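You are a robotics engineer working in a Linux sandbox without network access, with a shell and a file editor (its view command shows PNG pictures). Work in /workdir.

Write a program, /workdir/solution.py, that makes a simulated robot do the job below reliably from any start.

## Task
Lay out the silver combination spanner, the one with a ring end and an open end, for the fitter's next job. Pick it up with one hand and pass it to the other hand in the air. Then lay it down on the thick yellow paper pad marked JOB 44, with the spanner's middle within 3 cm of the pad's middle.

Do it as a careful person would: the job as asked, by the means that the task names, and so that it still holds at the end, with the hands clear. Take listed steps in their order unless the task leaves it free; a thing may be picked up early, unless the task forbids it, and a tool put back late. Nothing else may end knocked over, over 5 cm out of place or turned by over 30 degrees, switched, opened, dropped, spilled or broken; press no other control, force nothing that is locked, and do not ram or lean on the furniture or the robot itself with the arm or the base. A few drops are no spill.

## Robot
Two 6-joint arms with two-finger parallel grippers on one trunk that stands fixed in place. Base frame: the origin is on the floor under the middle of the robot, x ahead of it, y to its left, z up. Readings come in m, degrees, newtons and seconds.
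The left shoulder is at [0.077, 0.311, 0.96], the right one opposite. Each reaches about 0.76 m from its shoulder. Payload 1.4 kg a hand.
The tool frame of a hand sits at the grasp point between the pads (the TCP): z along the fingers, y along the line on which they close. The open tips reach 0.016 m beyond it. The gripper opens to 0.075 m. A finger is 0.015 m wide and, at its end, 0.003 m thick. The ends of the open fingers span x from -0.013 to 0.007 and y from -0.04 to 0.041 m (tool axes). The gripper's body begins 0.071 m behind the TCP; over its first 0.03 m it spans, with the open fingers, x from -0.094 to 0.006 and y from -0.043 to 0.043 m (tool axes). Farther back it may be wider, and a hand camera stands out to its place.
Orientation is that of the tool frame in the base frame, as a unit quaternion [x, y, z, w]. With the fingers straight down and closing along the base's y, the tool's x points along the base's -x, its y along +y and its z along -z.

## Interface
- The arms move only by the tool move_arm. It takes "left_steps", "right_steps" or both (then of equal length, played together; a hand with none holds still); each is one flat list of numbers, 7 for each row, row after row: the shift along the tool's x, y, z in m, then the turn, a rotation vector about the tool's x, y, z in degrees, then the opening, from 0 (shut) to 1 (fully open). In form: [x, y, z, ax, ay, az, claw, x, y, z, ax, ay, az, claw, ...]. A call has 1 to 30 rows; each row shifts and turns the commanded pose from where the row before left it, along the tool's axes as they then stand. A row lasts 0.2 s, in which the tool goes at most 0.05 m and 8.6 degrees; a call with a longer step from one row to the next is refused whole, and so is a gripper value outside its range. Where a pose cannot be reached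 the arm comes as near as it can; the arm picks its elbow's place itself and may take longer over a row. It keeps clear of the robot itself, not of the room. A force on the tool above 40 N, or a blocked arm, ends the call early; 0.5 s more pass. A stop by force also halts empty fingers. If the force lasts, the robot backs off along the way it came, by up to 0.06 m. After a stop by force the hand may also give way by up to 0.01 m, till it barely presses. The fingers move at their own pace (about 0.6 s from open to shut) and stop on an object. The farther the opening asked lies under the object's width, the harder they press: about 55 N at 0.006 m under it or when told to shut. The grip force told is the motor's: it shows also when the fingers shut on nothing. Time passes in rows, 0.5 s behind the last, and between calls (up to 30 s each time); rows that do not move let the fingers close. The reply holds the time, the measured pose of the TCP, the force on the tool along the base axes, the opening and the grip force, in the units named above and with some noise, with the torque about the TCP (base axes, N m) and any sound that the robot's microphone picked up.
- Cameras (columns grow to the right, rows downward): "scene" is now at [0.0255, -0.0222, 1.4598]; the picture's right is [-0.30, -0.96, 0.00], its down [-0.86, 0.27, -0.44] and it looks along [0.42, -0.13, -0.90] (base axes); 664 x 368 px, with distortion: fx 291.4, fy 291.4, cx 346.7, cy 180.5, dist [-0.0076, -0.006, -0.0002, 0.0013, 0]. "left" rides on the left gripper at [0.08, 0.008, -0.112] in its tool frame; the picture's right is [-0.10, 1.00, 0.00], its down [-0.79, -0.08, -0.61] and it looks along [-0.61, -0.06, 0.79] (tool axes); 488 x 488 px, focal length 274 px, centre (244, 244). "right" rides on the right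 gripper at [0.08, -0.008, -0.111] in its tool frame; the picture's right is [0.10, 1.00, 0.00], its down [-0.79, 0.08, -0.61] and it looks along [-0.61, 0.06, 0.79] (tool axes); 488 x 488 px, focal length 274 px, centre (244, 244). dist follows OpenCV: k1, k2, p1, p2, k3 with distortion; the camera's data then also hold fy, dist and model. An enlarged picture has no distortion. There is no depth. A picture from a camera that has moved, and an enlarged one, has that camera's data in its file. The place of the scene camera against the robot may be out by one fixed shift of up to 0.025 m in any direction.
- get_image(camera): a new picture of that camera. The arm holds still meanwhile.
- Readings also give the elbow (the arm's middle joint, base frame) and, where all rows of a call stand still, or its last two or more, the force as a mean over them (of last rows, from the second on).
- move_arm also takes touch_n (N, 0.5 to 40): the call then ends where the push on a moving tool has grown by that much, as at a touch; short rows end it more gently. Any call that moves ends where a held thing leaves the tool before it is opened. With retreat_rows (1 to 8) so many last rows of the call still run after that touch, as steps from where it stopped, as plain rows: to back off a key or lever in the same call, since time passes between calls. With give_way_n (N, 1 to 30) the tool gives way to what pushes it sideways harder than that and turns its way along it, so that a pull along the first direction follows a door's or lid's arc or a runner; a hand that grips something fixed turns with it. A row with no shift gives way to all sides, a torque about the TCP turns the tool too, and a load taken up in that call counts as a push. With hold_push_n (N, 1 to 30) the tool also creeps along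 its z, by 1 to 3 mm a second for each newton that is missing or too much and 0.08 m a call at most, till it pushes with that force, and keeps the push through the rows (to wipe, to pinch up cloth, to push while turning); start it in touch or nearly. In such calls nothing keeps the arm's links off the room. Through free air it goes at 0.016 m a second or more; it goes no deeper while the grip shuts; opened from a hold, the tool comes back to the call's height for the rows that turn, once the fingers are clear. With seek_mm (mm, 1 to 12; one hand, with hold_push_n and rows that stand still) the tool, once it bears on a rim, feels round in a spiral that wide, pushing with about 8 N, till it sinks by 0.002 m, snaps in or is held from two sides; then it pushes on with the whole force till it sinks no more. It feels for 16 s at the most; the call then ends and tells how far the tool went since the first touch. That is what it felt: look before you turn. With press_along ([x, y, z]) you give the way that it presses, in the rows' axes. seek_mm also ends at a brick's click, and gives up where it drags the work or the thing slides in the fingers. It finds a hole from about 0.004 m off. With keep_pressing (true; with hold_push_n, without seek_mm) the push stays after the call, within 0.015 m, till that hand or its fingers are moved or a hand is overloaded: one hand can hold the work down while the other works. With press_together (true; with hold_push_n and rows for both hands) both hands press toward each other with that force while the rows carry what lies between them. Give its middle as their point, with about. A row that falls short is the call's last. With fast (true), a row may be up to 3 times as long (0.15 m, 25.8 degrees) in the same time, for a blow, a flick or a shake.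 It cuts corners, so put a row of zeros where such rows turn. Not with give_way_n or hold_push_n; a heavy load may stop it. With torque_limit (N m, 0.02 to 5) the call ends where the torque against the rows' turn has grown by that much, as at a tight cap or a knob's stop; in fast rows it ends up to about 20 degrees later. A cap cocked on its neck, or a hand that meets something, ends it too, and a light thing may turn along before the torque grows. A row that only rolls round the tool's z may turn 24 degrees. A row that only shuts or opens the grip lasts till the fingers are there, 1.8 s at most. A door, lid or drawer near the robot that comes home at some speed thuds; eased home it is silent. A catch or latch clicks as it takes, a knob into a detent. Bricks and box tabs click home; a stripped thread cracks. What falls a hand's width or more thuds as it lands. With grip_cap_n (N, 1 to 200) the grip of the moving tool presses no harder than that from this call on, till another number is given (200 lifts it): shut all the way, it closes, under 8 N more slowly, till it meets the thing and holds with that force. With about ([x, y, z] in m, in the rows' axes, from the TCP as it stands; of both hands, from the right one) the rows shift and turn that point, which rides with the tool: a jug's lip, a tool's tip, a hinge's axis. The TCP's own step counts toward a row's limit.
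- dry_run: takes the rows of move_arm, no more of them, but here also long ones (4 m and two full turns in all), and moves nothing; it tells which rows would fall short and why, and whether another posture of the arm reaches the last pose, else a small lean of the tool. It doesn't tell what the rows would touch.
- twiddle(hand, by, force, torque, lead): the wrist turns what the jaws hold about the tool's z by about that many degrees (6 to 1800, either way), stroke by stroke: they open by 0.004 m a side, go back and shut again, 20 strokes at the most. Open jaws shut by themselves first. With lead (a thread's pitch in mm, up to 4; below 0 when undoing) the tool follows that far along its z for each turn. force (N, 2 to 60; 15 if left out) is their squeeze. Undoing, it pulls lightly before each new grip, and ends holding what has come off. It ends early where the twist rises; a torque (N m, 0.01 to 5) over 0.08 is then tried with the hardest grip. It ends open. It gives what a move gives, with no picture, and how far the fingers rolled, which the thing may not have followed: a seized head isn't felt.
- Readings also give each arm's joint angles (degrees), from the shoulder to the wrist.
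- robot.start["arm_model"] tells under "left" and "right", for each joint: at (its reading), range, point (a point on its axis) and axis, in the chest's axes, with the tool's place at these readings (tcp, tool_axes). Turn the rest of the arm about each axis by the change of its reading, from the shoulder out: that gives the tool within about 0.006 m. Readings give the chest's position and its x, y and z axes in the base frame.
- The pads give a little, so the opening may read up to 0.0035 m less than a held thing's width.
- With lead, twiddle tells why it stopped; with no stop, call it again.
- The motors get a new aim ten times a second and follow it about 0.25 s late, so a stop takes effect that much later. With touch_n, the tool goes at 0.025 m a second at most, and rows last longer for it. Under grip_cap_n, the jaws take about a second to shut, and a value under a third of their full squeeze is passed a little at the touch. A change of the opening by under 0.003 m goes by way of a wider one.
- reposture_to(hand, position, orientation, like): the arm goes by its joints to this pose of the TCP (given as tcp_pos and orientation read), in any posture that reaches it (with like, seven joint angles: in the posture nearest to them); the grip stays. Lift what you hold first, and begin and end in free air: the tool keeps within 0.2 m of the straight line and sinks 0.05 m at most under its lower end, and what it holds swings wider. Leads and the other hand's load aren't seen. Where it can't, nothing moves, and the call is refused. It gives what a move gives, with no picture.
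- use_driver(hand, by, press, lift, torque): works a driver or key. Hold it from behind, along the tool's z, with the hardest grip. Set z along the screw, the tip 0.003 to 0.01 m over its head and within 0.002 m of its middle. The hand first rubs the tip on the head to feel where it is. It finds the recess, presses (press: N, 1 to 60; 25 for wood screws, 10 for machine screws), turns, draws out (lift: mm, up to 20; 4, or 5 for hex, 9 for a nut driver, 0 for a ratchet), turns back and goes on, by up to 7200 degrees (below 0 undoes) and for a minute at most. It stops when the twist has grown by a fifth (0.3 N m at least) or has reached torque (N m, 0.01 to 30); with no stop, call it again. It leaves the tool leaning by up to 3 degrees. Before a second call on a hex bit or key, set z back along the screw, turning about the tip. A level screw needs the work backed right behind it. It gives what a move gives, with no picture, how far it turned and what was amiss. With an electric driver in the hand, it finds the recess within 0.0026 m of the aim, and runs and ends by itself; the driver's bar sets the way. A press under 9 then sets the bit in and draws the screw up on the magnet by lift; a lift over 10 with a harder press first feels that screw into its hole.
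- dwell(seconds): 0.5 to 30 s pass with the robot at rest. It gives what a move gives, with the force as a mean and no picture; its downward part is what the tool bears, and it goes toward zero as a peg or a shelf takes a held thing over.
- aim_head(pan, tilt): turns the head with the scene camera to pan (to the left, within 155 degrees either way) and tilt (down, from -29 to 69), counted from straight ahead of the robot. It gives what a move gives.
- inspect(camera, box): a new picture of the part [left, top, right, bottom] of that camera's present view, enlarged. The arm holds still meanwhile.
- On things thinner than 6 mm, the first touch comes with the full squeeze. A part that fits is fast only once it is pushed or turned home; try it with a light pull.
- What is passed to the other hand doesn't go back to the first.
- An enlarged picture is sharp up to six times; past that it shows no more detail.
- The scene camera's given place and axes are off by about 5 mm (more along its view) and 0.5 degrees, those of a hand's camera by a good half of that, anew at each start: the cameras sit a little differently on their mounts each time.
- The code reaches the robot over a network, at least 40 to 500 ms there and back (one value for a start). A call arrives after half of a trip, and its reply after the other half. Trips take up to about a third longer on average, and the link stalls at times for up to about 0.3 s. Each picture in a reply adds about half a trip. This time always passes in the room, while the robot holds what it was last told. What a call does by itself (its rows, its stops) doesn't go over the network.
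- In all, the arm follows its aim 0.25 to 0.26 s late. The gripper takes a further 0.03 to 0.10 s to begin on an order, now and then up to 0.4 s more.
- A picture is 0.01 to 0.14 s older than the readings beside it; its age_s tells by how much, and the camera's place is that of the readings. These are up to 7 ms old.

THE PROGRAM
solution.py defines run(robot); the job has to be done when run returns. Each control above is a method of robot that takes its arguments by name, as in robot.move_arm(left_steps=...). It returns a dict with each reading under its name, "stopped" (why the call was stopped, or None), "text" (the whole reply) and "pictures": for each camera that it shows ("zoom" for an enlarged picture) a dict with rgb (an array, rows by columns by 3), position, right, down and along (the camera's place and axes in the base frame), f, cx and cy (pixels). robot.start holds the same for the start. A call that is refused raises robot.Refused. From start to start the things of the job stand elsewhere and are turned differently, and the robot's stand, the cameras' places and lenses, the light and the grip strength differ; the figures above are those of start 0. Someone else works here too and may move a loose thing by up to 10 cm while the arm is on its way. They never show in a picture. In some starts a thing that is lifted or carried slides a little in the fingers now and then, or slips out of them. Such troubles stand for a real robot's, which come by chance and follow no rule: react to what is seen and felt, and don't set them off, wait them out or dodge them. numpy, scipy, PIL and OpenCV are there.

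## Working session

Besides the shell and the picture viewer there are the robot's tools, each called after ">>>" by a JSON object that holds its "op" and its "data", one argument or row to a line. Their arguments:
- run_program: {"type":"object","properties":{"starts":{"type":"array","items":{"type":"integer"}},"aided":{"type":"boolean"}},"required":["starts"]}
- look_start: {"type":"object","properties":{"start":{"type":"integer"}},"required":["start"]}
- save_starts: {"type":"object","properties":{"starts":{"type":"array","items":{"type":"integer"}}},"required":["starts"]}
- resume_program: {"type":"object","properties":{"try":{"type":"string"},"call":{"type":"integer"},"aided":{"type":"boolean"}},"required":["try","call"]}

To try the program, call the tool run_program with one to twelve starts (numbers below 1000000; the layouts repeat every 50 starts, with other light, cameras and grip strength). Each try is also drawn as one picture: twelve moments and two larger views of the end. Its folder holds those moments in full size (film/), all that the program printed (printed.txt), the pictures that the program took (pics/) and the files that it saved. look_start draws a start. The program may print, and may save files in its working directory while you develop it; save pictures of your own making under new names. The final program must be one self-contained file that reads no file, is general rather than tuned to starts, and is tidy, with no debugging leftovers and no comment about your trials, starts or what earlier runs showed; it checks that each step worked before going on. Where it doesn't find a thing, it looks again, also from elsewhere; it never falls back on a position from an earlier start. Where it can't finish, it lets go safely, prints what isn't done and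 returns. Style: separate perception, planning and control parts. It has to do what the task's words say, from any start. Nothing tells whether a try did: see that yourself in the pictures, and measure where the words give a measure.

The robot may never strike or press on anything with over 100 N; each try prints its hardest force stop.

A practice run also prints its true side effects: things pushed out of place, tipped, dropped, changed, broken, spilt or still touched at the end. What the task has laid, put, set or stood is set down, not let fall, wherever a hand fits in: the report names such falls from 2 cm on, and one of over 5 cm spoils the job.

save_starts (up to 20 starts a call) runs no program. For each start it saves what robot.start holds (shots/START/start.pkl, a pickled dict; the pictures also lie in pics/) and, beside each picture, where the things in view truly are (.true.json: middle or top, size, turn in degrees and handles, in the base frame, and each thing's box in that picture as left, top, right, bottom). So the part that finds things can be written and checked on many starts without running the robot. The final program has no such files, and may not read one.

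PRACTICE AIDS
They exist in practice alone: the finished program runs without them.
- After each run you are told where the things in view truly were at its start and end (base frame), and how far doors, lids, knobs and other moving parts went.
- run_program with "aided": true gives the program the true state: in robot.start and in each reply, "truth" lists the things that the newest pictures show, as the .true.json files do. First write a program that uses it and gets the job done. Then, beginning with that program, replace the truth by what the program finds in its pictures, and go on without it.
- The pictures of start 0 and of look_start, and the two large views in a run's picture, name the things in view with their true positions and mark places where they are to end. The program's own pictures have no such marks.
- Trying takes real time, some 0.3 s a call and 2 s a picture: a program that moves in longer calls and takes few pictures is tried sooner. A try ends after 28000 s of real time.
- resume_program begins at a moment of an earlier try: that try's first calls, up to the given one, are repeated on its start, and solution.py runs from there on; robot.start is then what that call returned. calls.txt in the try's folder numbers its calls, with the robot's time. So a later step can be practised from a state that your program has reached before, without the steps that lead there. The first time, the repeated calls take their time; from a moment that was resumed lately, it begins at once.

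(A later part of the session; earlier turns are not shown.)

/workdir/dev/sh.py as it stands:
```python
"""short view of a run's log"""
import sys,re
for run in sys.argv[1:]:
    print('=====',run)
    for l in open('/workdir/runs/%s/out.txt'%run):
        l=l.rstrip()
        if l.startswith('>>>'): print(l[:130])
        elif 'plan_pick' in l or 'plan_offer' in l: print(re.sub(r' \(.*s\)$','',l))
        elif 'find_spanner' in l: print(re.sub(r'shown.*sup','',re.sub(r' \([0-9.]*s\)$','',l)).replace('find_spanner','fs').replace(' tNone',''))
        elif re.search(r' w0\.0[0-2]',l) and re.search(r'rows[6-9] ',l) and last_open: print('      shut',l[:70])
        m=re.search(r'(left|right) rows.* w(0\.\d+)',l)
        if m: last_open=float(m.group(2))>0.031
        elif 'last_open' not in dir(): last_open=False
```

```bash
cd /workdir; python3 dev/sh.py 021_start69 021_start79 021_start51| cut -c1-150 | grep -v 'fs None' | head -120
```

```text
===== 021_start69
>>> scenario {'l': '', 'r': '0.95'}
    fs [0.64  0.106 0.807] y-89.4 t-1.6 up1.00 whole1  h0.79 r0.94 s0.80 | true [0.63  0.1   0.792] y-90 t2
    plan_pick place -0.077 f1 p26 r15.0 sk0 rest0
    fs [0.626 0.095 0.793] y-90.8 t-1.8 up1.00 whole1  h0.75 r0.88 s1.00 | true [0.63  0.1   0.792] y-90 t2
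    plan_pick place -0.077 f1 p26 r7.5 sk8 rest0
      shut #13 t36.9 left rows7 [0.63  0.177 0.798] w0.0178 F [-7. -1.  1.] [  1.
    plan_offer [ 0.53 -0.12  0.84] y-100.0 t0.0 up1.00
    fs [ 0.536 -0.114  0.823] y-89.5 t-2.5 up1.00 whole1  h0.73 r0.82 s1.00 | true [ 0.538 -0.116  0.828] y-91 t5
      shut #23 t59.3 right rows8 [ 0.535 -0.133  0.826] w0.0149 F [3. 0. 2.] [ 6.
>>> Setback: rehearsed drop.
    fs [ 0.681 -0.187  0.789] y-104.6 t-4.1 up0.99 whole1  h0.68 r0.82 s0.92 | true [ 0.675 -0.194  0.77 ] y-108 t3
    plan_pick place 0.030 f-1 p26 r7.5 sk-8 rest1
    fs [ 0.674 -0.192  0.766] y-106.3 t-1.2 up1.00 whole1  h0.90 r0.87 s0.99 | true [ 0.675 -0.194  0.77 ] y-108 t3
    plan_pick place 0.040 f-1 p26 r5.0 sk-8 rest1
      shut #42 t108.8 right rows7 [ 0.673 -0.234  0.783] w0.0151 F [ 5. -0.  3.] 
>>> Setback: the right arm's move ended early: stopped in row 4 (right hand): the held thing left the tool; the commanded pose is 
    fs [ 0.732 -0.182  0.787] y-108.7 t-1.3 up1.00 whole1  h0.75 r0.82 s0.86 | true [ 0.723 -0.189  0.77 ] y-110 t0
    plan_pick place 0.072 f-1 p14 r25.0 sk0 rest1
    fs [ 0.724 -0.187  0.767] y-108.1 t0.2 up1.00 whole1  h0.71 r0.75 s0.92 | true [ 0.723 -0.189  0.77 ] y-110 t0
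    plan_pick place 0.050 f-1 p14 r25.0 sk0 rest1
>>> Setback: the right fingers stopped short of the spanner.
    fs [ 0.735 -0.18   0.787] y-107.5 t-1.4 up1.00 whole1  h0.73 r0.82 s0.82 | true [ 0.727 -0.187  0.77 ] y-109 t0
    plan_pick place 0.072 f-1 p20 r25.0 sk0 rest1
    fs [ 0.727 -0.186  0.767] y-106.8 t-0.3 up1.00 whole1  h0.77 r0.77 s0.99 | true [ 0.727 -0.187  0.77 ] y-109 t0
    plan_pick place 0.072 f-1 p14 r25.0 sk0 rest1
>>> Setback: the right fingers stopped short of the spanner.
    fs [ 0.737 -0.18   0.786] y-106.8 t-1.9 up1.00 whole1  h0.76 r0.82 s0.82 | true [ 0.728 -0.186  0.77 ] y-108 t0
    plan_pick place 0.072 f-1 p20 r22.5 sk-8 rest1
    fs [ 0.728 -0.185  0.767] y-106.6 t-0.3 up1.00 whole1  h0.75 r0.78 s0.98 | true [ 0.728 -0.186  0.77 ] y-108 t0
    plan_pick place 0.072 f-1 p14 r25.0 sk0 rest1
>>> Setback: the right fingers stopped short of the spanner.
    fs [ 0.737 -0.179  0.787] y-107.7 t-1.2 up1.00 whole1  h0.76 r0.80 s0.83 | true [ 0.728 -0.186  0.77 ] y-109 t0
    plan_pick place 0.072 f-1 p20 r25.0 sk0 rest1
    fs [ 0.728 -0.185  0.767] y-106.8 t-0.2 up1.00 whole1  h0.77 r0.78 s0.99 | true [ 0.728 -0.186  0.77 ] y-109 t0
    plan_pick place 0.050 f-1 p14 r25.0 sk0 rest1
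      shut #96 t264.1 right rows7 [ 0.717 -0.233  0.782] w0.0001 F [-4.  0.  2.] 
>>> Setback: the right fingers did not shut on the spanner.
    fs [ 0.803 -0.187  0.735] y-99.4 t0.2 up-1.00 whole0  h0.52 r0.80 s0.92 | true [ 0.739 -0.185  0.77 ] y-99 t0
    fs [ 0.753 -0.179  0.783] y-102.6 t3.4 up0.99 whole1  h0.65 r0.77 s0.92 | true [ 0.739 -0.185  0.77 ] y-99 t0
    plan_pick place 0.072 f-1 p26 r25.0 sk-16 rest1
    fs [ 0.738 -0.184  0.767] y-96.7 t-2.2 up1.00 whole1  h0.81 r0.78 s0.99 | true [ 0.739 -0.185  0.77 ] y-99 t0
    plan_pick None
>>> Setback: the right hand can't reach the spanner.
    fs [ 0.745 -0.178  0.789] y-97.1 t-1.8 up1.00 whole1  h0.73 r0.77 s0.75 | true [ 0.739 -0.185  0.77 ] y-99 t0
    plan_pick None
>>> Setback: the right hand can't reach the spanner.
    fs [ 0.754 -0.18   0.782] y-98.7 t-0.4 up-1.00 whole1  h0.62 r0.78 s0.92 | true [ 0.739 -0.185  0.77 ] y-99 t0
    plan_pick None
>>> Setback: the right hand can't reach the spanner.
    fs [ 0.754 -0.179  0.782] y-102.6 t3.4 up0.99 whole1  h0.66 r0.77 s0.92 | true [ 0.739 -0.185  0.77 ] y-99 t0
    plan_pick place 0.072 f-1 p26 r25.0 sk-16 rest1
    fs [ 0.739 -0.184  0.766] y-96.9 t-1.6 up1.00 whole1  h0.79 r0.78 s0.99 | true [ 0.739 -0.185  0.77 ] y-99 t0
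    plan_pick None
>>> Setback: the right hand can't reach the spanner.
    fs [ 0.753 -0.179  0.783] y-102.5 t3.3 up0.99 whole1  h0.66 r0.76 s0.92 | true [ 0.739 -0.185  0.77 ] y-99 t0
    plan_pick place 0.072 f-1 p26 r25.0 sk-16 rest1
    fs [ 0.739 -0.184  0.766] y-96.8 t-1.8 up1.00 whole1  h0.83 r0.80 s0.99 | true [ 0.739 -0.185  0.77 ] y-99 t0
    plan_pick None
>>> Setback: the right hand can't reach the spanner.
    fs [ 0.804 -0.187  0.734] y-99.4 t0.2 up-1.00 whole0  h0.52 r0.81 s0.90 | true [ 0.739 -0.185  0.77 ] y-99 t0
    fs [ 0.753 -0.179  0.783] y-102.8 t3.6 up0.99 whole1  h0.65 r0.77 s0.92 | true [ 0.739 -0.185  0.77 ] y-99 t0
    plan_pick place 0.072 f-1 p26 r25.0 sk-16 rest1
    fs [ 0.739 -0.184  0.766] y-96.7 t-2.0 up1.00 whole1  h0.83 r0.79 s0.99 | true [ 0.739 -0.185  0.77 ] y-99 t0
    plan_pick None
>>> Setback: the right hand can't reach the spanner.
>>> Not done: the spanner is not known to lie on the middle of the pad.
===== 021_start79
>>> scenario {'l': '0,-0.05,-10', 'r': '0.6'}
    fs [0.568 0.047 0.814] y-89.7 t-1.4 up1.00 whole1  h0.72 r0.94 s0.76 | true [0.58  0.05  0.792] y-90 t2
    plan_pick place -0.077 f1 p26 r0.0 sk0 rest0
    fs [0.578 0.044 0.794] y-90.7 t-4.5 up1.00 whole1  h0.87 r0.93 s1.00 | true [0.58  0.05  0.792] y-90 t2
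    plan_pick place -0.077 f1 p26 r0.0 sk0 rest0
      shut #14 t39.0 left rows7 [0.58  0.126 0.791] w0.0177 F [-2. -0.  0.] [ 7. 
>>> Setback: rehearsed drop.
    fs [ 0.577 -0.017  0.812] y-105.9 t-18.0 up-0.95 whole1  h0.63 r0.68 s0.80 | true [ 0.589 -0.013  0.79 ] y-107 t162
    plan_pick place -0.077 f1 p26 r12.5 sk8 rest1
    fs [ 0.588 -0.017  0.789] y-107.4 t-15.8 up-0.96 whole1  h0.86 r0.93 s0.99 | true [ 0.589 -0.013  0.79 ] y-107 t162
    plan_pick place 0.040 f1 p7 r25.0 sk8 rest0
      shut #30 t88.5 left rows7 [ 0.578 -0.06   0.784] w0.0040 F [ 1. -1.  1.] [ 
>>> Setback: the left fingers did not shut on the spanner.
    fs [ 0.568 -0.026  0.81 ] y-101.0 t-15.5 up-0.96 whole1  h0.63 r0.82 s0.80 | true [ 0.58  -0.023  0.787] y-101 t164
    plan_pick place -0.077 f1 p26 r10.0 sk0 rest1
    fs [ 0.579 -0.026  0.786] y-101.9 t-13.8 up-0.97 whole1  h0.86 r0.91 s0.99 | true [ 0.58  -0.023  0.787] y-101 t164
    plan_pick place 0.020 f1 p0 r25.0 sk0 rest0
      shut #43 t129.8 left rows7 [ 0.576 -0.045  0.785] w0.0130 F [-6.  3.  0.] [
    fs [0.572 0.056 0.808] y-90.0 t-2.2 up-1.00 whole1  h0.63 r0.95 s0.93 | true [0.576 0.059 0.792] y-94 t180
    plan_pick place -0.077 f1 p26 r0.0 sk0 rest0
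    fs [0.575 0.053 0.794] y-93.5 t-0.8 up-1.00 whole1  h0.90 r0.87 s1.00 | true [0.576 0.059 0.792] y-94 t180
    plan_pick place -0.077 f1 p26 r2.5 sk0 rest0
      shut #65 t182.5 left rows7 [0.579 0.135 0.791] w0.0180 F [ 2. -0.  0.] [ 6.
    plan_offer [ 0.498 -0.04   0.84 ] y-90.0 t0.0 up1.00
    fs [ 0.498 -0.029  0.829] y-89.2 t-8.2 up-0.99 whole1  h0.68 r0.88 s1.00 | true [ 0.494 -0.034  0.822] y-89 t176
      shut #75 t205.4 right rows8 [ 0.496 -0.034  0.83 ] w0.0129 F [-1. -0.  1.] 
>>> Setback: rehearsed drop.
    fs [ 0.515 -0.19   0.741] y-101.3 t1.9 up-1.00 whole0  h0.56 r0.42 s0.89 | true [ 0.515 -0.186  0.772] y-100 t90
    fs [ 0.489 -0.182  0.816] y-98.1 t0.1 up-0.02 whole1  h0.67 r0.57 s0.99 | true [ 0.515 -0.186  0.772] y-100 t90
    fs [ 0.476 -0.186  0.795] y-93.4 t-3.4 up1.00 whole1  h0.76 r0.90 s0.69 | true [ 0.494 -0.185  0.764] y-94 t1
    plan_pick place 0.000 f1 p26 r0.0 sk0 rest1
    fs [ 0.495 -0.178  0.764] y-95.3 t-7.0 up0.99 whole1  h0.87 r0.96 s1.00 | true [ 0.494 -0.185  0.764] y-94 t1
    plan_pick place 0.000 f1 p20 r0.0 sk0 rest1
      shut #138 t409.3 right rows7 [ 0.499 -0.174  0.776] w0.0125 F [-6. -3.  4.]
    fs [ 0.527 -0.294  0.805] y-96.9 t-2.5 up1.00 whole1  h0.71 r0.84 s0.85 | true [ 0.549 -0.296  0.77 ] y-98 t2
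>>> The spanner's middle lies 0.5 cm from the pad's.
>>> Done: the spanner was passed from the left hand to the right and lies on the pad.
===== 021_start51
>>> scenario {'l': 'offer', 'r': '1'}
    fs [0.573 0.087 0.806] y-89.4 t-2.2 up1.00 whole1  h0.79 r0.92 s0.77 | true [0.58  0.1   0.792] y-90 t2
    plan_pick place -0.077 f1 p26 r0.0 sk0 rest0
    fs [0.578 0.099 0.795] y-91.5 t-0.4 up1.00 whole1  h0.85 r0.86 s1.00 | true [0.58  0.1   0.792] y-90 t2
    plan_pick place -0.077 f1 p26 r2.5 sk0 rest0
      shut #13 t37.4 left rows7 [0.578 0.18  0.795] w0.0181 F [-3.  0.  1.] [ 1. 
    plan_offer [ 0.519 -0.06   0.84 ] y-90.0 t-0.0 up1.00
>>> Setback: rehearsed drop.
    fs [ 0.526 -0.067  0.777] y-100.4 t-5.8 up0.99 whole1  h0.67 r0.90 s0.72 | true [ 0.534 -0.054  0.764] y-103 t1
    plan_pick place 0.000 f1 p20 r5.0 sk0 rest1
    fs [ 0.531 -0.055  0.767] y-103.7 t-1.3 up1.00 whole1  h0.90 r0.80 s1.00 | true [ 0.534 -0.054  0.764] y-103 t1
    plan_pick place 0.000 f1 p26 r5.0 sk0 rest1
      shut #31 t84.6 left rows7 [ 0.545 -0.053  0.785] w0.0002 F [-1.  1.  4.] [ 
>>> Setback: the left fingers did not shut on the spanner.
```

```bash
cd /workdir; ls; ls dev dev/src runs; wc -l dev/src/*
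```

```text
dev
out.txt
pics
runs
shots
solution.py
start0
dev:
build.sh
e1.py
e2.py
e3.py
e4.py
e5.py
kin.py
lib.py
list.py
m0.png
m12.png
m18.png
m24.png
m6.png
mkdrop.py
mont.py
r1.py
r2.py
r3.py
rect.py
replay.py
s1.py
sh.py
sh2.py
src
src_v014
src_v019
t1.py
t10.py
t11.py
t12.py
t13.py
t14.py
t15.py
t16.py
t17.py
t18.py
t19.py
t2.py
t20.py
t3.py
t4.py
t5.py
t6.py
t7.py
t8.py
t9.py
v.png
v2.png

dev/src:
a_geometry.py
b_perception.py
c_planning.py
d_control.py
x_drop.py
x_resume.py
z_dev.py

runs:
004_start0
005_start0
006_start0
007_start0
008_start1
008_start10
008_start2
008_start3
008_start4
008_start5
008_start6
008_start7
008_start8
008_start9
009_start1
009_start10
009_start3
009_start4
010_start5
011_start0
011_start1
011_start2
011_start3
011_start4
011_start6
012_start10
012_start11
012_start12
012_start13
012_start4
012_start7
012_start8
012_start9
013_start14
013_start15
013_start16
013_start17
013_start18
013_start19
013_start20
013_start21
014_start22
014_start23
014_start24
014_start25
014_start26
014_start27
014_start28
014_start29
015_start26
015_start29
016_start1
016_start2
016_start3
016_start4
016_start5
016_start7
017_start1
017_start10
017_start18
017_start19
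017_start28
017_start4
018_start1
018_start10
018_start18
018_start19
018_start28
018_start4
019_start10
019_start11
019_start19
019_start25
019_start26
019_start27
019_start28
019_start4
020_start19
021_start51
021_start61
021_start68
021_start69
021_start76
021_start79
   74 dev/src/a_geometry.py
  358 dev/src/b_perception.py
  356 dev/src/c_planning.py
  489 dev/src/d_control.py
   40 dev/src/x_drop.py
    6 dev/src/x_resume.py
   50 dev/src/z_dev.py
 1373 total
```

```bash
cd /workdir; cat dev/src/a_geometry.py dev/src/b_perception.py
```

```text
"""Lay the combination spanner out on the yellow job pad, passing it from the left hand to the right.

The file has four parts: geometry, perception, planning and control. Lengths are in metres, angles in
degrees and places in the robot's base frame unless something else is said.
"""
import collections
import functools
import itertools

import cv2
import numpy as np
from scipy.spatial.transform import Rotation

# ======================================================================================================
# Geometry
# ======================================================================================================

X, Y, UP = np.eye(3)
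FINGERS_DOWN = np.diag([-1.0, 1.0, -1.0])


def unit(vector):
    return np.asarray(vector, float) / np.linalg.norm(vector, axis=-1, keepdims=True)


def turn(axis, angle):
    """The rotation matrix for an angle about a unit axis."""
    return cv2.Rodrigues(axis * np.radians(angle))[0]


def heading(angle):
    return turn(UP, angle) @ X


def bearing(vector):
    return np.degrees(np.arctan2(vector[1], vector[0]))


def level_distance(first, second):
    return np.linalg.norm((first - second)[..., :2], axis=-1)


class Pose:
    """A frame: its origin p, and the matrix R whose columns are its axes."""

    def __init__(self, p, R):
        self.p = np.array(p, float)
        self.R = np.array(R, float)

    def __matmul__(self, other):
        return Pose(self.at(other.p), self.R @ other.R)

    def inverse(self):
        return Pose(-self.p @ self.R, self.R.T)

    def at(self, local):
        return self.p + np.asarray(local) @ self.R.T

    def shifted(self, shift):
        return Pose(self.p + shift, self.R)

    def stepped(self, step):
        """The pose after a step (shift, rotation vector) along its own axes."""
        return self @ Pose(step[:3], Rotation.from_rotvec(step[3:], degrees=True).as_matrix())

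    def step_to(self, other):
        relative = self.inverse() @ other
        return np.r_[relative.p, Rotation.from_matrix(relative.R).as_rotvec(degrees=True)]

    def is_near(self, other, distance, angle):
        step = self.step_to(other)
        return np.linalg.norm(step[:3]) < distance and np.linalg.norm(step[3:]) < angle


# ======================================================================================================
# Perception
# ======================================================================================================

BENCH_TOP = 0.76                        # nominal: it centres the searches, the hand cameras then measure
BLOCK_TOP = BENCH_TOP + 0.03            # the cork block, and about the other low things on the bench
PAD_TOP = BENCH_TOP + 0.008
PAD_HALF = np.array([0.0635, 0.038])
PAD_BINDING = 0.006
RING_AT, HEAD_AT = -0.077, 0.0718       # centres of the spanner's two ends, from its middle
FLAT, ON_EDGE = 0, 90                   # the spanner's roll about its length when at rest
SHANK = np.array([[-0.067, 0.0056], [-0.05, 0.005], [0.0, 0.0055], [0.042, 0.0062], [0.059, 0.0083]])


class Outline:
    """The edges of a flat thing: points in its own frame, each with its direction, height and part name."""

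    def __init__(self):
        self.points, self.tangents = np.empty((0, 3)), np.empty((0, 3))
        self.half, self.wall, self.part = np.empty(0), np.empty(0, bool), np.empty(0, str)

    def add(self, part, corners, half_thickness, wall=True, spacing=0.001):
        """Add a run of edge that has the material on its left. Without a wall only its near rim shows."""
        corners = np.c_[corners, np.zeros(len(corners))]
        run = np.r_[0, np.cumsum(np.linalg.norm(np.diff(corners, axis=0), axis=1))]
        count = int(run[-1] / spacing) + 1
        ends = np.column_stack([np.interp(np.linspace(0, run[-1], count + 1), run, c) for c in corners.T])
        self.points = np.vstack([self.points, (ends[1:] + ends[:-1]) / 2])
        self.tangents = np.vstack([self.tangents, unit(np.diff(ends, axis=0))])
        self.half = np.r_[self.half, [half_thickness] * count]
        self.wall = np.r_[self.wall, [wall] * count]
        self.part = np.r_[self.part, [part] * count]

    def edges(self, pose, eye):
        """Points, tangents and part names of the rims that show from eye, in the thing's frame."""
        sight = unit(pose.inverse().at(eye) - self.points)
        far = np.flatnonzero(self.wall & ((sight * np.cross(self.tangents, UP)).sum(axis=1) > 0.15))
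        index = np.r_[np.arange(len(self.points)), far]
        heights = np.sign(sight[:, 2].mean()) * np.r_[self.half, -self.half[far]]
        return self.points[index] + np.outer(heights, UP), self.tangents[index], self.part[index]


def spanner_outline():
    """The spanner, with x from the ring toward the open end."""
    def arc(centre, radius, first, last):
        angles = np.radians(np.linspace(first, last, 40))
        return centre + radius * np.c_[np.cos(angles), np.sin(angles)]

    ring, head = (RING_AT, 0.0), (HEAD_AT, 0.0015)
    jaw = [[0.0858, -0.0024], [0.0716, -0.0057], [0.0668, 0.0003], [0.0678, 0.0071], [0.0815, 0.0109]]
    outline = Outline()
    outline.add("ring", arc(ring, 0.0099, 32, 328), 0.0045)
    outline.add("ring", arc(ring, 0.0099, -32, 32), 0.0045, wall=False)
    outline.add("ring", arc(ring, 0.007, 360, 0), 0.0045)
    outline.add("shank", SHANK[::-1], 0.0018, spacing=0.002)
    outline.add("shank", SHANK * [1, -1], 0.0018, spacing=0.002)
    outline.add("head", arc(head, 0.0144, 44, 150), 0.0027)
    outline.add("head", arc(head, 0.0144, 150, 224), 0.0027, wall=False)
    outline.add("head", arc(head, 0.0144, 224, 342), 0.0027)
    outline.add("head", jaw, 0.0027)
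    return outline


def pad_outline():
    """The pad's yellow face; the red binding lies along its +y side."""
    long, wide = PAD_HALF
    corners = [[-long, -wide], [long, -wide], [long, wide - PAD_BINDING], [-long, wide - PAD_BINDING]]
    outline = Outline()
    for part, first, second in zip(("foot", "right", "top", "left"), corners, corners[1:] + corners[:1]):
        outline.add(part, [first, second], 0.0, wall=False, spacing=0.002)
    return outline


SPANNER, PAD = spanner_outline(), pad_outline()


def edge_field(image):
    """Edge direction (as a doubled angle) at each pixel, about equally strong for faint and bold edges."""
    smooth = cv2.GaussianBlur(image, (0, 0), 0.8)
    across, down = (cv2.Sobel(smooth, cv2.CV_32F, dx, 1 - dx, scale=1 / 8) for dx in (1, 0))
    scale = 2 * cv2.GaussianBlur((across ** 2 + down ** 2).mean(axis=2), (0, 0), 2.0) + 1.5 ** 2
    return np.dstack([(across ** 2 - down ** 2).mean(axis=2), (2 * across * down).mean(axis=2)]) / scale[..., None]


def doubled(directions):
    return np.c_[directions[:, 0] ** 2 - directions[:, 1] ** 2, 2 * directions[:, 0] * directions[:, 1]]


def sample(image, pixels):
    return cv2.remap(image, pixels.astype(np.float32), None, cv2.INTER_LINEAR)


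def correlate(image, kernel):
    return cv2.filter2D(image, -1, kernel.astype(np.float32), borderType=cv2.BORDER_CONSTANT)


def gripper_screens(tool, width):
    """A gripper's body and two fingers, each as the corners of a convex body, with some margin."""
    def slab(xs, ys, z):
        return [(x, y, z) for x in xs for y in ys]

    bodies = [slab((-0.094, 0.012), (-0.07, 0.07), -0.06) + slab((-0.094, 0.012), (-0.07, 0.07), -0.1)]
    for side in (1, -1):
        bodies.append(slab((-0.003, 0.009), side * (width / 2 + np.array([-0.001, 0.006])), 0.019)
                      + slab((-0.07, 0.009), side * (width / 2 + np.array([-0.001, 0.027])), -0.06))
    return [tool.at(body) for body in bodies]


def spanner_screen(spanner):
    """The corners of a box round the spanner's shank."""
    return spanner.at(list(itertools.product((-0.088, 0.088), (-0.009, 0.009), (-0.003, 0.003))))


class View:
    """A picture and its camera. The convex bodies in `screens` hide what lies behind them."""

    def __init__(self, picture, screens=()):
        self.rgb = picture["rgb"].astype(np.float32)
        self.eye = np.array(picture["position"], float)
        self.axes = unit([picture["right"], picture["down"], picture["along"]])
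        self.focal = np.array([picture["f"], picture.get("fy", picture["f"])])
        self.centre = np.array([picture["cx"], picture["cy"]]) - 0.5
        hidden = np.ones(self.rgb.shape[:2], np.uint8)
        hidden[2:-2, 2:-2] = 0
        for body in screens:
            cv2.fillConvexPoly(hidden, cv2.convexHull(self.project(body).astype(np.int32)), 1)
        self.clear = 1 - hidden.astype(np.float32)
        self.field = edge_field(self.rgb)
        bench_grey = np.maximum(np.median(self.rgb[hidden == 0], axis=0), 1)
        self.colours = cv2.GaussianBlur(self.rgb, (0, 0), 1.0) / bench_grey
        self.washed_out = ((self.rgb[..., :2].min(axis=2) > 240) & (bench_grey.mean() > 105)).astype(np.float32)

    def project(self, points):
        local = (np.asarray(points) - self.eye) @ self.axes.T
        return self.centre + self.focal * local[..., :2] / np.maximum(local[..., 2:], 1e-3)

    def slide(self, points, height):
        """Move points along their lines of sight to the given height."""
        rays = np.asarray(points) - self.eye
        return self.eye + rays * (height - self.eye[2]) / rays[..., 2:]

    def shows(self, points):
        return sample(self.clear, self.project(points)[None])[0] > 0.99


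class TopView:
    """A view as seen from straight above on a level plane: columns run along x and rows along y."""

    def __init__(self, view, centre, reach, cell):
        self.view, self.centre, self.cell = view, np.array(centre, float), cell
        xs, ys = (np.arange(c - r, c + r, cell) for c, r in zip(centre, reach))
        self.points = np.dstack([*np.meshgrid(xs, ys), np.full((len(ys), len(xs)), centre[2])])
        self.pixels = view.project(self.points)
        self.clear = cv2.erode(self.of(view.clear), np.ones((5, 5)))

    def of(self, image):
        return sample(image, self.pixels)

    def peaks(self, scores, count, apart):
        """The cells with the best scores, at least `apart` from each other."""
        scores, cells = scores.copy(), []
        for _ in range(count):
            cell = cv2.minMaxLoc(scores)[3]
            cells.append(cell[::-1])
            cv2.circle(scores, cell, int(apart / self.cell), -1e9, -1)
        return cells


class Sighting:
    """A thing's pose and, for each part of its outline, the share in view and the share of that borne out."""

    def __init__(self, pose, shown, support):
        self.pose, self.shown, self.support = pose, shown, support
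        self.score = sum(shown[part] * (support[part] - 0.45) for part in shown)
        self.whole = False

    def bears_out(self, part, shown, support):
        return self.shown[part] >= shown and self.support[part] >= support


def fit(view, outline, start, expected, spread, slack):
    """Pull an outline from the pose `start` onto the picture's edges, which are first sought within `slack`.

    It is held to the pose `expected` by `spread`, the standard deviations of shift and turn in its own axes.
    """
    pose, spread = start, np.array(spread, float)
    per_metre = view.focal[0] / np.linalg.norm(start.p - view.eye)
    finest = max(0.8, 0.0004 * per_metre)
    steps = np.linspace(-2.5, 2.5, 21)
    for width in np.r_[np.geomspace(max(slack * per_metre, finest), finest, 20), [finest] * 12]:
        local, tangents, parts = outline.edges(pose, view.eye)
        pixels, shown = view.project(pose.at(local)), view.shows(pose.at(local))
        normals = unit(view.project(pose.at(local + 1e-4 * tangents)) - pixels)[:, ::-1] * [1, -1]
        probes = sample(view.field, pixels[:, None] + width * steps[:, None] * normals[:, None])
        strength = np.maximum((probes * doubled(normals)[:, None]).sum(axis=2), 0) * shown[:, None]
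        pull = strength ** 2 * np.exp(-steps ** 2 / 2)
        offsets = width * (pull @ steps) / (pull.sum(axis=1) + 1e-6)
        weights = np.minimum(pull.max(axis=1) / 0.25, 1) / (3 * width) ** 2
        slopes = np.column_stack([((view.project(pose.stepped(nudge).at(local)) - pixels) * normals).sum(axis=1)
                                  for nudge in np.diag(spread) * 0.01]) / 0.01
        system = slopes.T @ (weights[:, None] * slopes) + np.eye(6)
        drive = slopes.T @ (weights * offsets) + pose.step_to(expected) / spread
        pose = pose.stepped(np.linalg.solve(system, drive) * spread)
    borne = np.minimum(strength[:, np.abs(steps) <= 1].max(axis=1) / 0.5, 1)
    members = {str(part): parts == part for part in np.unique(parts)}
    return Sighting(pose, {part: shown[of].mean() for part, of in members.items()},
                    {part: borne[of].sum() / max(shown[of].sum(), 1) for part, of in members.items()})


def spanner_candidates(top, yaws, roll, heights, count):
    """Slide the spanner's ring, shank and head over a top view; give the poses where the three agree best."""
    view, level = top.view, top.centre[2]
    field = cv2.GaussianBlur(edge_field(top.of(view.rgb)) * top.clear[..., None], (0, 0), 0.001 / top.cell)

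    def agreement(attitude, part, anchor):
        pose = Pose(top.centre, attitude)
        local, tangents, parts = SPANNER.edges(pose, view.eye)
        points, ahead = (view.slide(pose.at((local + step * tangents)[parts == part] - anchor * X), level)
                         for step in (0, 1e-4))
        cells = np.rint((points - top.centre)[:, 1::-1] / top.cell).astype(int)
        half = np.abs(cells).max(axis=0)
        kernel = np.zeros((*(2 * half + 1), 2))
        np.add.at(kernel, tuple((cells + half).T), -doubled(unit(ahead - points)) / len(cells))
        return np.sqrt(np.maximum(sum(correlate(field[..., k], kernel[..., k]) for k in (0, 1)), 0))

    def offset_by(scores, offset):
        return cv2.warpAffine(scores, np.c_[np.eye(2), -offset[:2] / top.cell], scores.shape[::-1])

    best, choice, options = np.zeros_like(top.clear), np.zeros(top.clear.shape, int), []
    for yaw in yaws:
        attitudes = [turn(UP, yaw) @ turn(X, roll + flip) for flip in (0, 180)]
        ring, shank = agreement(attitudes[0], "ring", RING_AT), agreement(attitudes[0], "shank", 0.0)
        for attitude in attitudes:
            head = agreement(attitude, "head", HEAD_AT)
            for height in heights:
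                along = heading(yaw) * (view.eye[2] - level) / (view.eye[2] - height)
                scores = shank + offset_by(ring, RING_AT * along) + offset_by(head, HEAD_AT * along)
                choice[scores > best] = len(options)
                best = np.maximum(best, scores)
                options.append((height, attitude))
    picks = [(top.points[cell], *options[choice[cell]]) for cell in top.peaks(best, count, apart=0.006)]
    return [Pose(view.slide(point, height), attitude) for point, height, attitude in picks]


def find_spanner(view, expected, shift, swing, rise, roll=FLAT):
    """Look for the spanner within `shift` sideways, `swing` in yaw and `rise` in height of the expected pose.

    Gives None unless the picture bears out the shank and an end; with both ends the sighting is `whole`.
    """
    top = TopView(view, expected.p, (shift + 0.11, shift + 0.11), 0.001)
    yaws = bearing(expected.R[:, 0]) + np.arange(-swing, swing + 1, 2)
    levels = 2 * int(rise / np.linalg.norm(expected.p - view.eye) / 0.025) + 3
    heights = expected.p[2] + np.linspace(-rise, rise, levels)
    spread = (shift, shift, rise, 2, 10, swing)
    best = max((fit(view, SPANNER, start, Pose(expected.p, start.R), spread, slack=0.002)
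                for start in spanner_candidates(top, yaws, roll, heights, 5)), key=lambda sighting: sighting.score)
    ends = [best.bears_out(end, shown=0.6, support=0.55) for end in ("ring", "head")]
    best.whole = all(ends)
    return best if best.bears_out("shank", shown=0.5, support=0.6) and any(ends) else None


def search_spanner(view, centre, reach, closer_view):
    """The pose of the spanner, lying any way round in an area, or None. `closer_view` gives a view of a point."""
    top = TopView(view, centre, reach, cell=0.0018)
    heights = centre[2] + (view.eye[2] - centre[2]) * np.array([-0.044, 0, 0.044])
    for candidate in spanner_candidates(top, np.arange(0, 360, 3), FLAT, heights, 3):
        candidate = Pose(view.slide(candidate.p, centre[2]), candidate.R)
        sighting = find_spanner(closer_view(candidate.p), candidate, shift=0.015, swing=8, rise=0.04)
        if sighting and sighting.whole:
            return sighting.pose
    return None


def find_standing_spanner(view, place):
    """The pose of the spanner if it stands on its edge near a place, crosswise to the robot; else None."""
    sighting = find_spanner(view, Pose(place, turn(UP, -90)), shift=0.07, swing=40, rise=0.03, roll=ON_EDGE)
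    return sighting.pose if sighting and sighting.score > 0.74 else None


def track_spanner(view, known):
    """Correct the spanner's place and yaw from close by, where only one end shows; its height stays."""
    spread = (0.006, 0.006, 0.0002, 0.2, 0.2, 3)
    starts = [known.shifted(known.R @ shift) for shift in itertools.product((-0.005, 0, 0.005), (-0.004, 0.004), [0])]
    best = max((fit(view, SPANNER, start, known, spread, slack=0.003) for start in starts),
               key=lambda sighting: sighting.score)
    end_seen = any(best.bears_out(end, shown=0.5, support=0.55) for end in ("ring", "head"))
    return best.pose if best.bears_out("shank", shown=0.3, support=0.7) and end_seen else None


def is_yellow(colours):
    red, green, blue = np.moveaxis(colours, -1, 0)
    return (green > 1.4) & (green > 0.9 * red) & (green < 1.2 * red) & (blue < 0.86 * green)


def is_red(colours):
    red, green, blue = np.moveaxis(colours, -1, 0)
    return (red > 1.45 * green) & (green < 1.35 * blue)


def find_pad(view, centre, reach):
    """Look for a yellow rectangle of the pad's size with a red binding; `whole` if its place is fixed both ways."""
    top = TopView(view, [*centre[:2], PAD_TOP], reach, 0.002)
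    yellow = is_yellow(top.of(view.colours)) | (top.of(view.washed_out) > 0.5)
    yellow = cv2.morphologyEx(yellow.astype(np.float32), cv2.MORPH_CLOSE, np.ones((5, 5)))
    marks = np.arange(-45, 46) * top.cell
    grid = np.dstack(np.meshgrid(marks, marks))
    yaws, scores = np.arange(0, 180, 4), []
    for yaw in yaws:
        beyond = (np.abs(grid @ turn(UP, yaw)[:2, :2]) - PAD_HALF + [0, PAD_BINDING / 2]).max(axis=2)
        face, border = beyond < 0, (beyond > 0.003) & (beyond < 0.014)
        scores.append((correlate((1.5 * yellow - 0.5) * top.clear, face)
                       + correlate((0.15 - 1.15 * yellow) * top.clear, border)) / face.sum())
    scores, sightings = np.array(scores), []
    for cell in top.peaks(scores.max(axis=0), 3, apart=0.05):
        if scores[:, cell[0], cell[1]].max() < 0.16:
            continue
        for half_turn in (0, 180):
            attitude = turn(UP, yaws[scores[:, cell[0], cell[1]].argmax()] + half_turn)
            start = Pose(top.points[cell] + attitude[:, 1] * PAD_BINDING / 2, attitude)
            sighting = fit(view, PAD, start, start, (0.02, 0.02, 0.012, 3, 3, 6), slack=0.004)
            binding = sighting.pose.at([[x, PAD_HALF[1] - PAD_BINDING / 2, 0] for x in np.linspace(-0.058, 0.058, 30)])
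            shown = view.shows(binding)
            redness = is_red(sample(view.colours, view.project(binding)[None])[0])[shown].sum()
            if shown.sum() < 8 or redness > 0.3 * shown.sum():
                sighting.score += redness / len(binding)
                sightings.append(sighting)
    if not sightings:
        return None
    best = max(sightings, key=lambda sighting: sighting.score)
    best.whole = all(any(best.bears_out(side, shown=0.4, support=0.55) for side in pair)
                     for pair in (("foot", "top"), ("left", "right")))
    return best


def pad_points(pad):
    """Points that cover the pad's face."""
    return pad.at([[x, y, 0] for x, y in itertools.product(*np.outer(PAD_HALF, np.linspace(-1, 1, 9)))])


def whole_pad(view, centre, reach):
    sighting = find_pad(view, centre, reach)
    return sighting.pose if sighting and sighting.whole else None


def find_cork(view, centre, reach):
    """Points that cover the top of the cork block, as far as the view shows it."""
    top = TopView(view, [*centre[:2], BLOCK_TOP], reach, 0.001)
    red, green, blue = np.moveaxis(cv2.GaussianBlur(top.of(view.colours), (0, 0), 1.5), -1, 0)
    cork = (red > 1.45) & (green > 0.68 * red) & (green < 0.89 * red) & (blue < 0.88 * green) & (top.clear > 0.5)
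    cork = cv2.morphologyEx(cork.astype(np.uint8), cv2.MORPH_OPEN, np.ones((5, 5)))
    cork = cv2.morphologyEx(cork, cv2.MORPH_CLOSE, np.ones((25, 25)))
    covered = np.zeros_like(cork)
    for patch in cv2.findContours(cork, cv2.RETR_EXTERNAL, cv2.CHAIN_APPROX_SIMPLE)[0]:
        if cv2.contourArea(patch) * top.cell ** 2 > 0.0008:
            cv2.fillConvexPoly(covered, cv2.convexHull(patch), 1)
    return top.points[::4, ::4][covered[::4, ::4] > 0]
```

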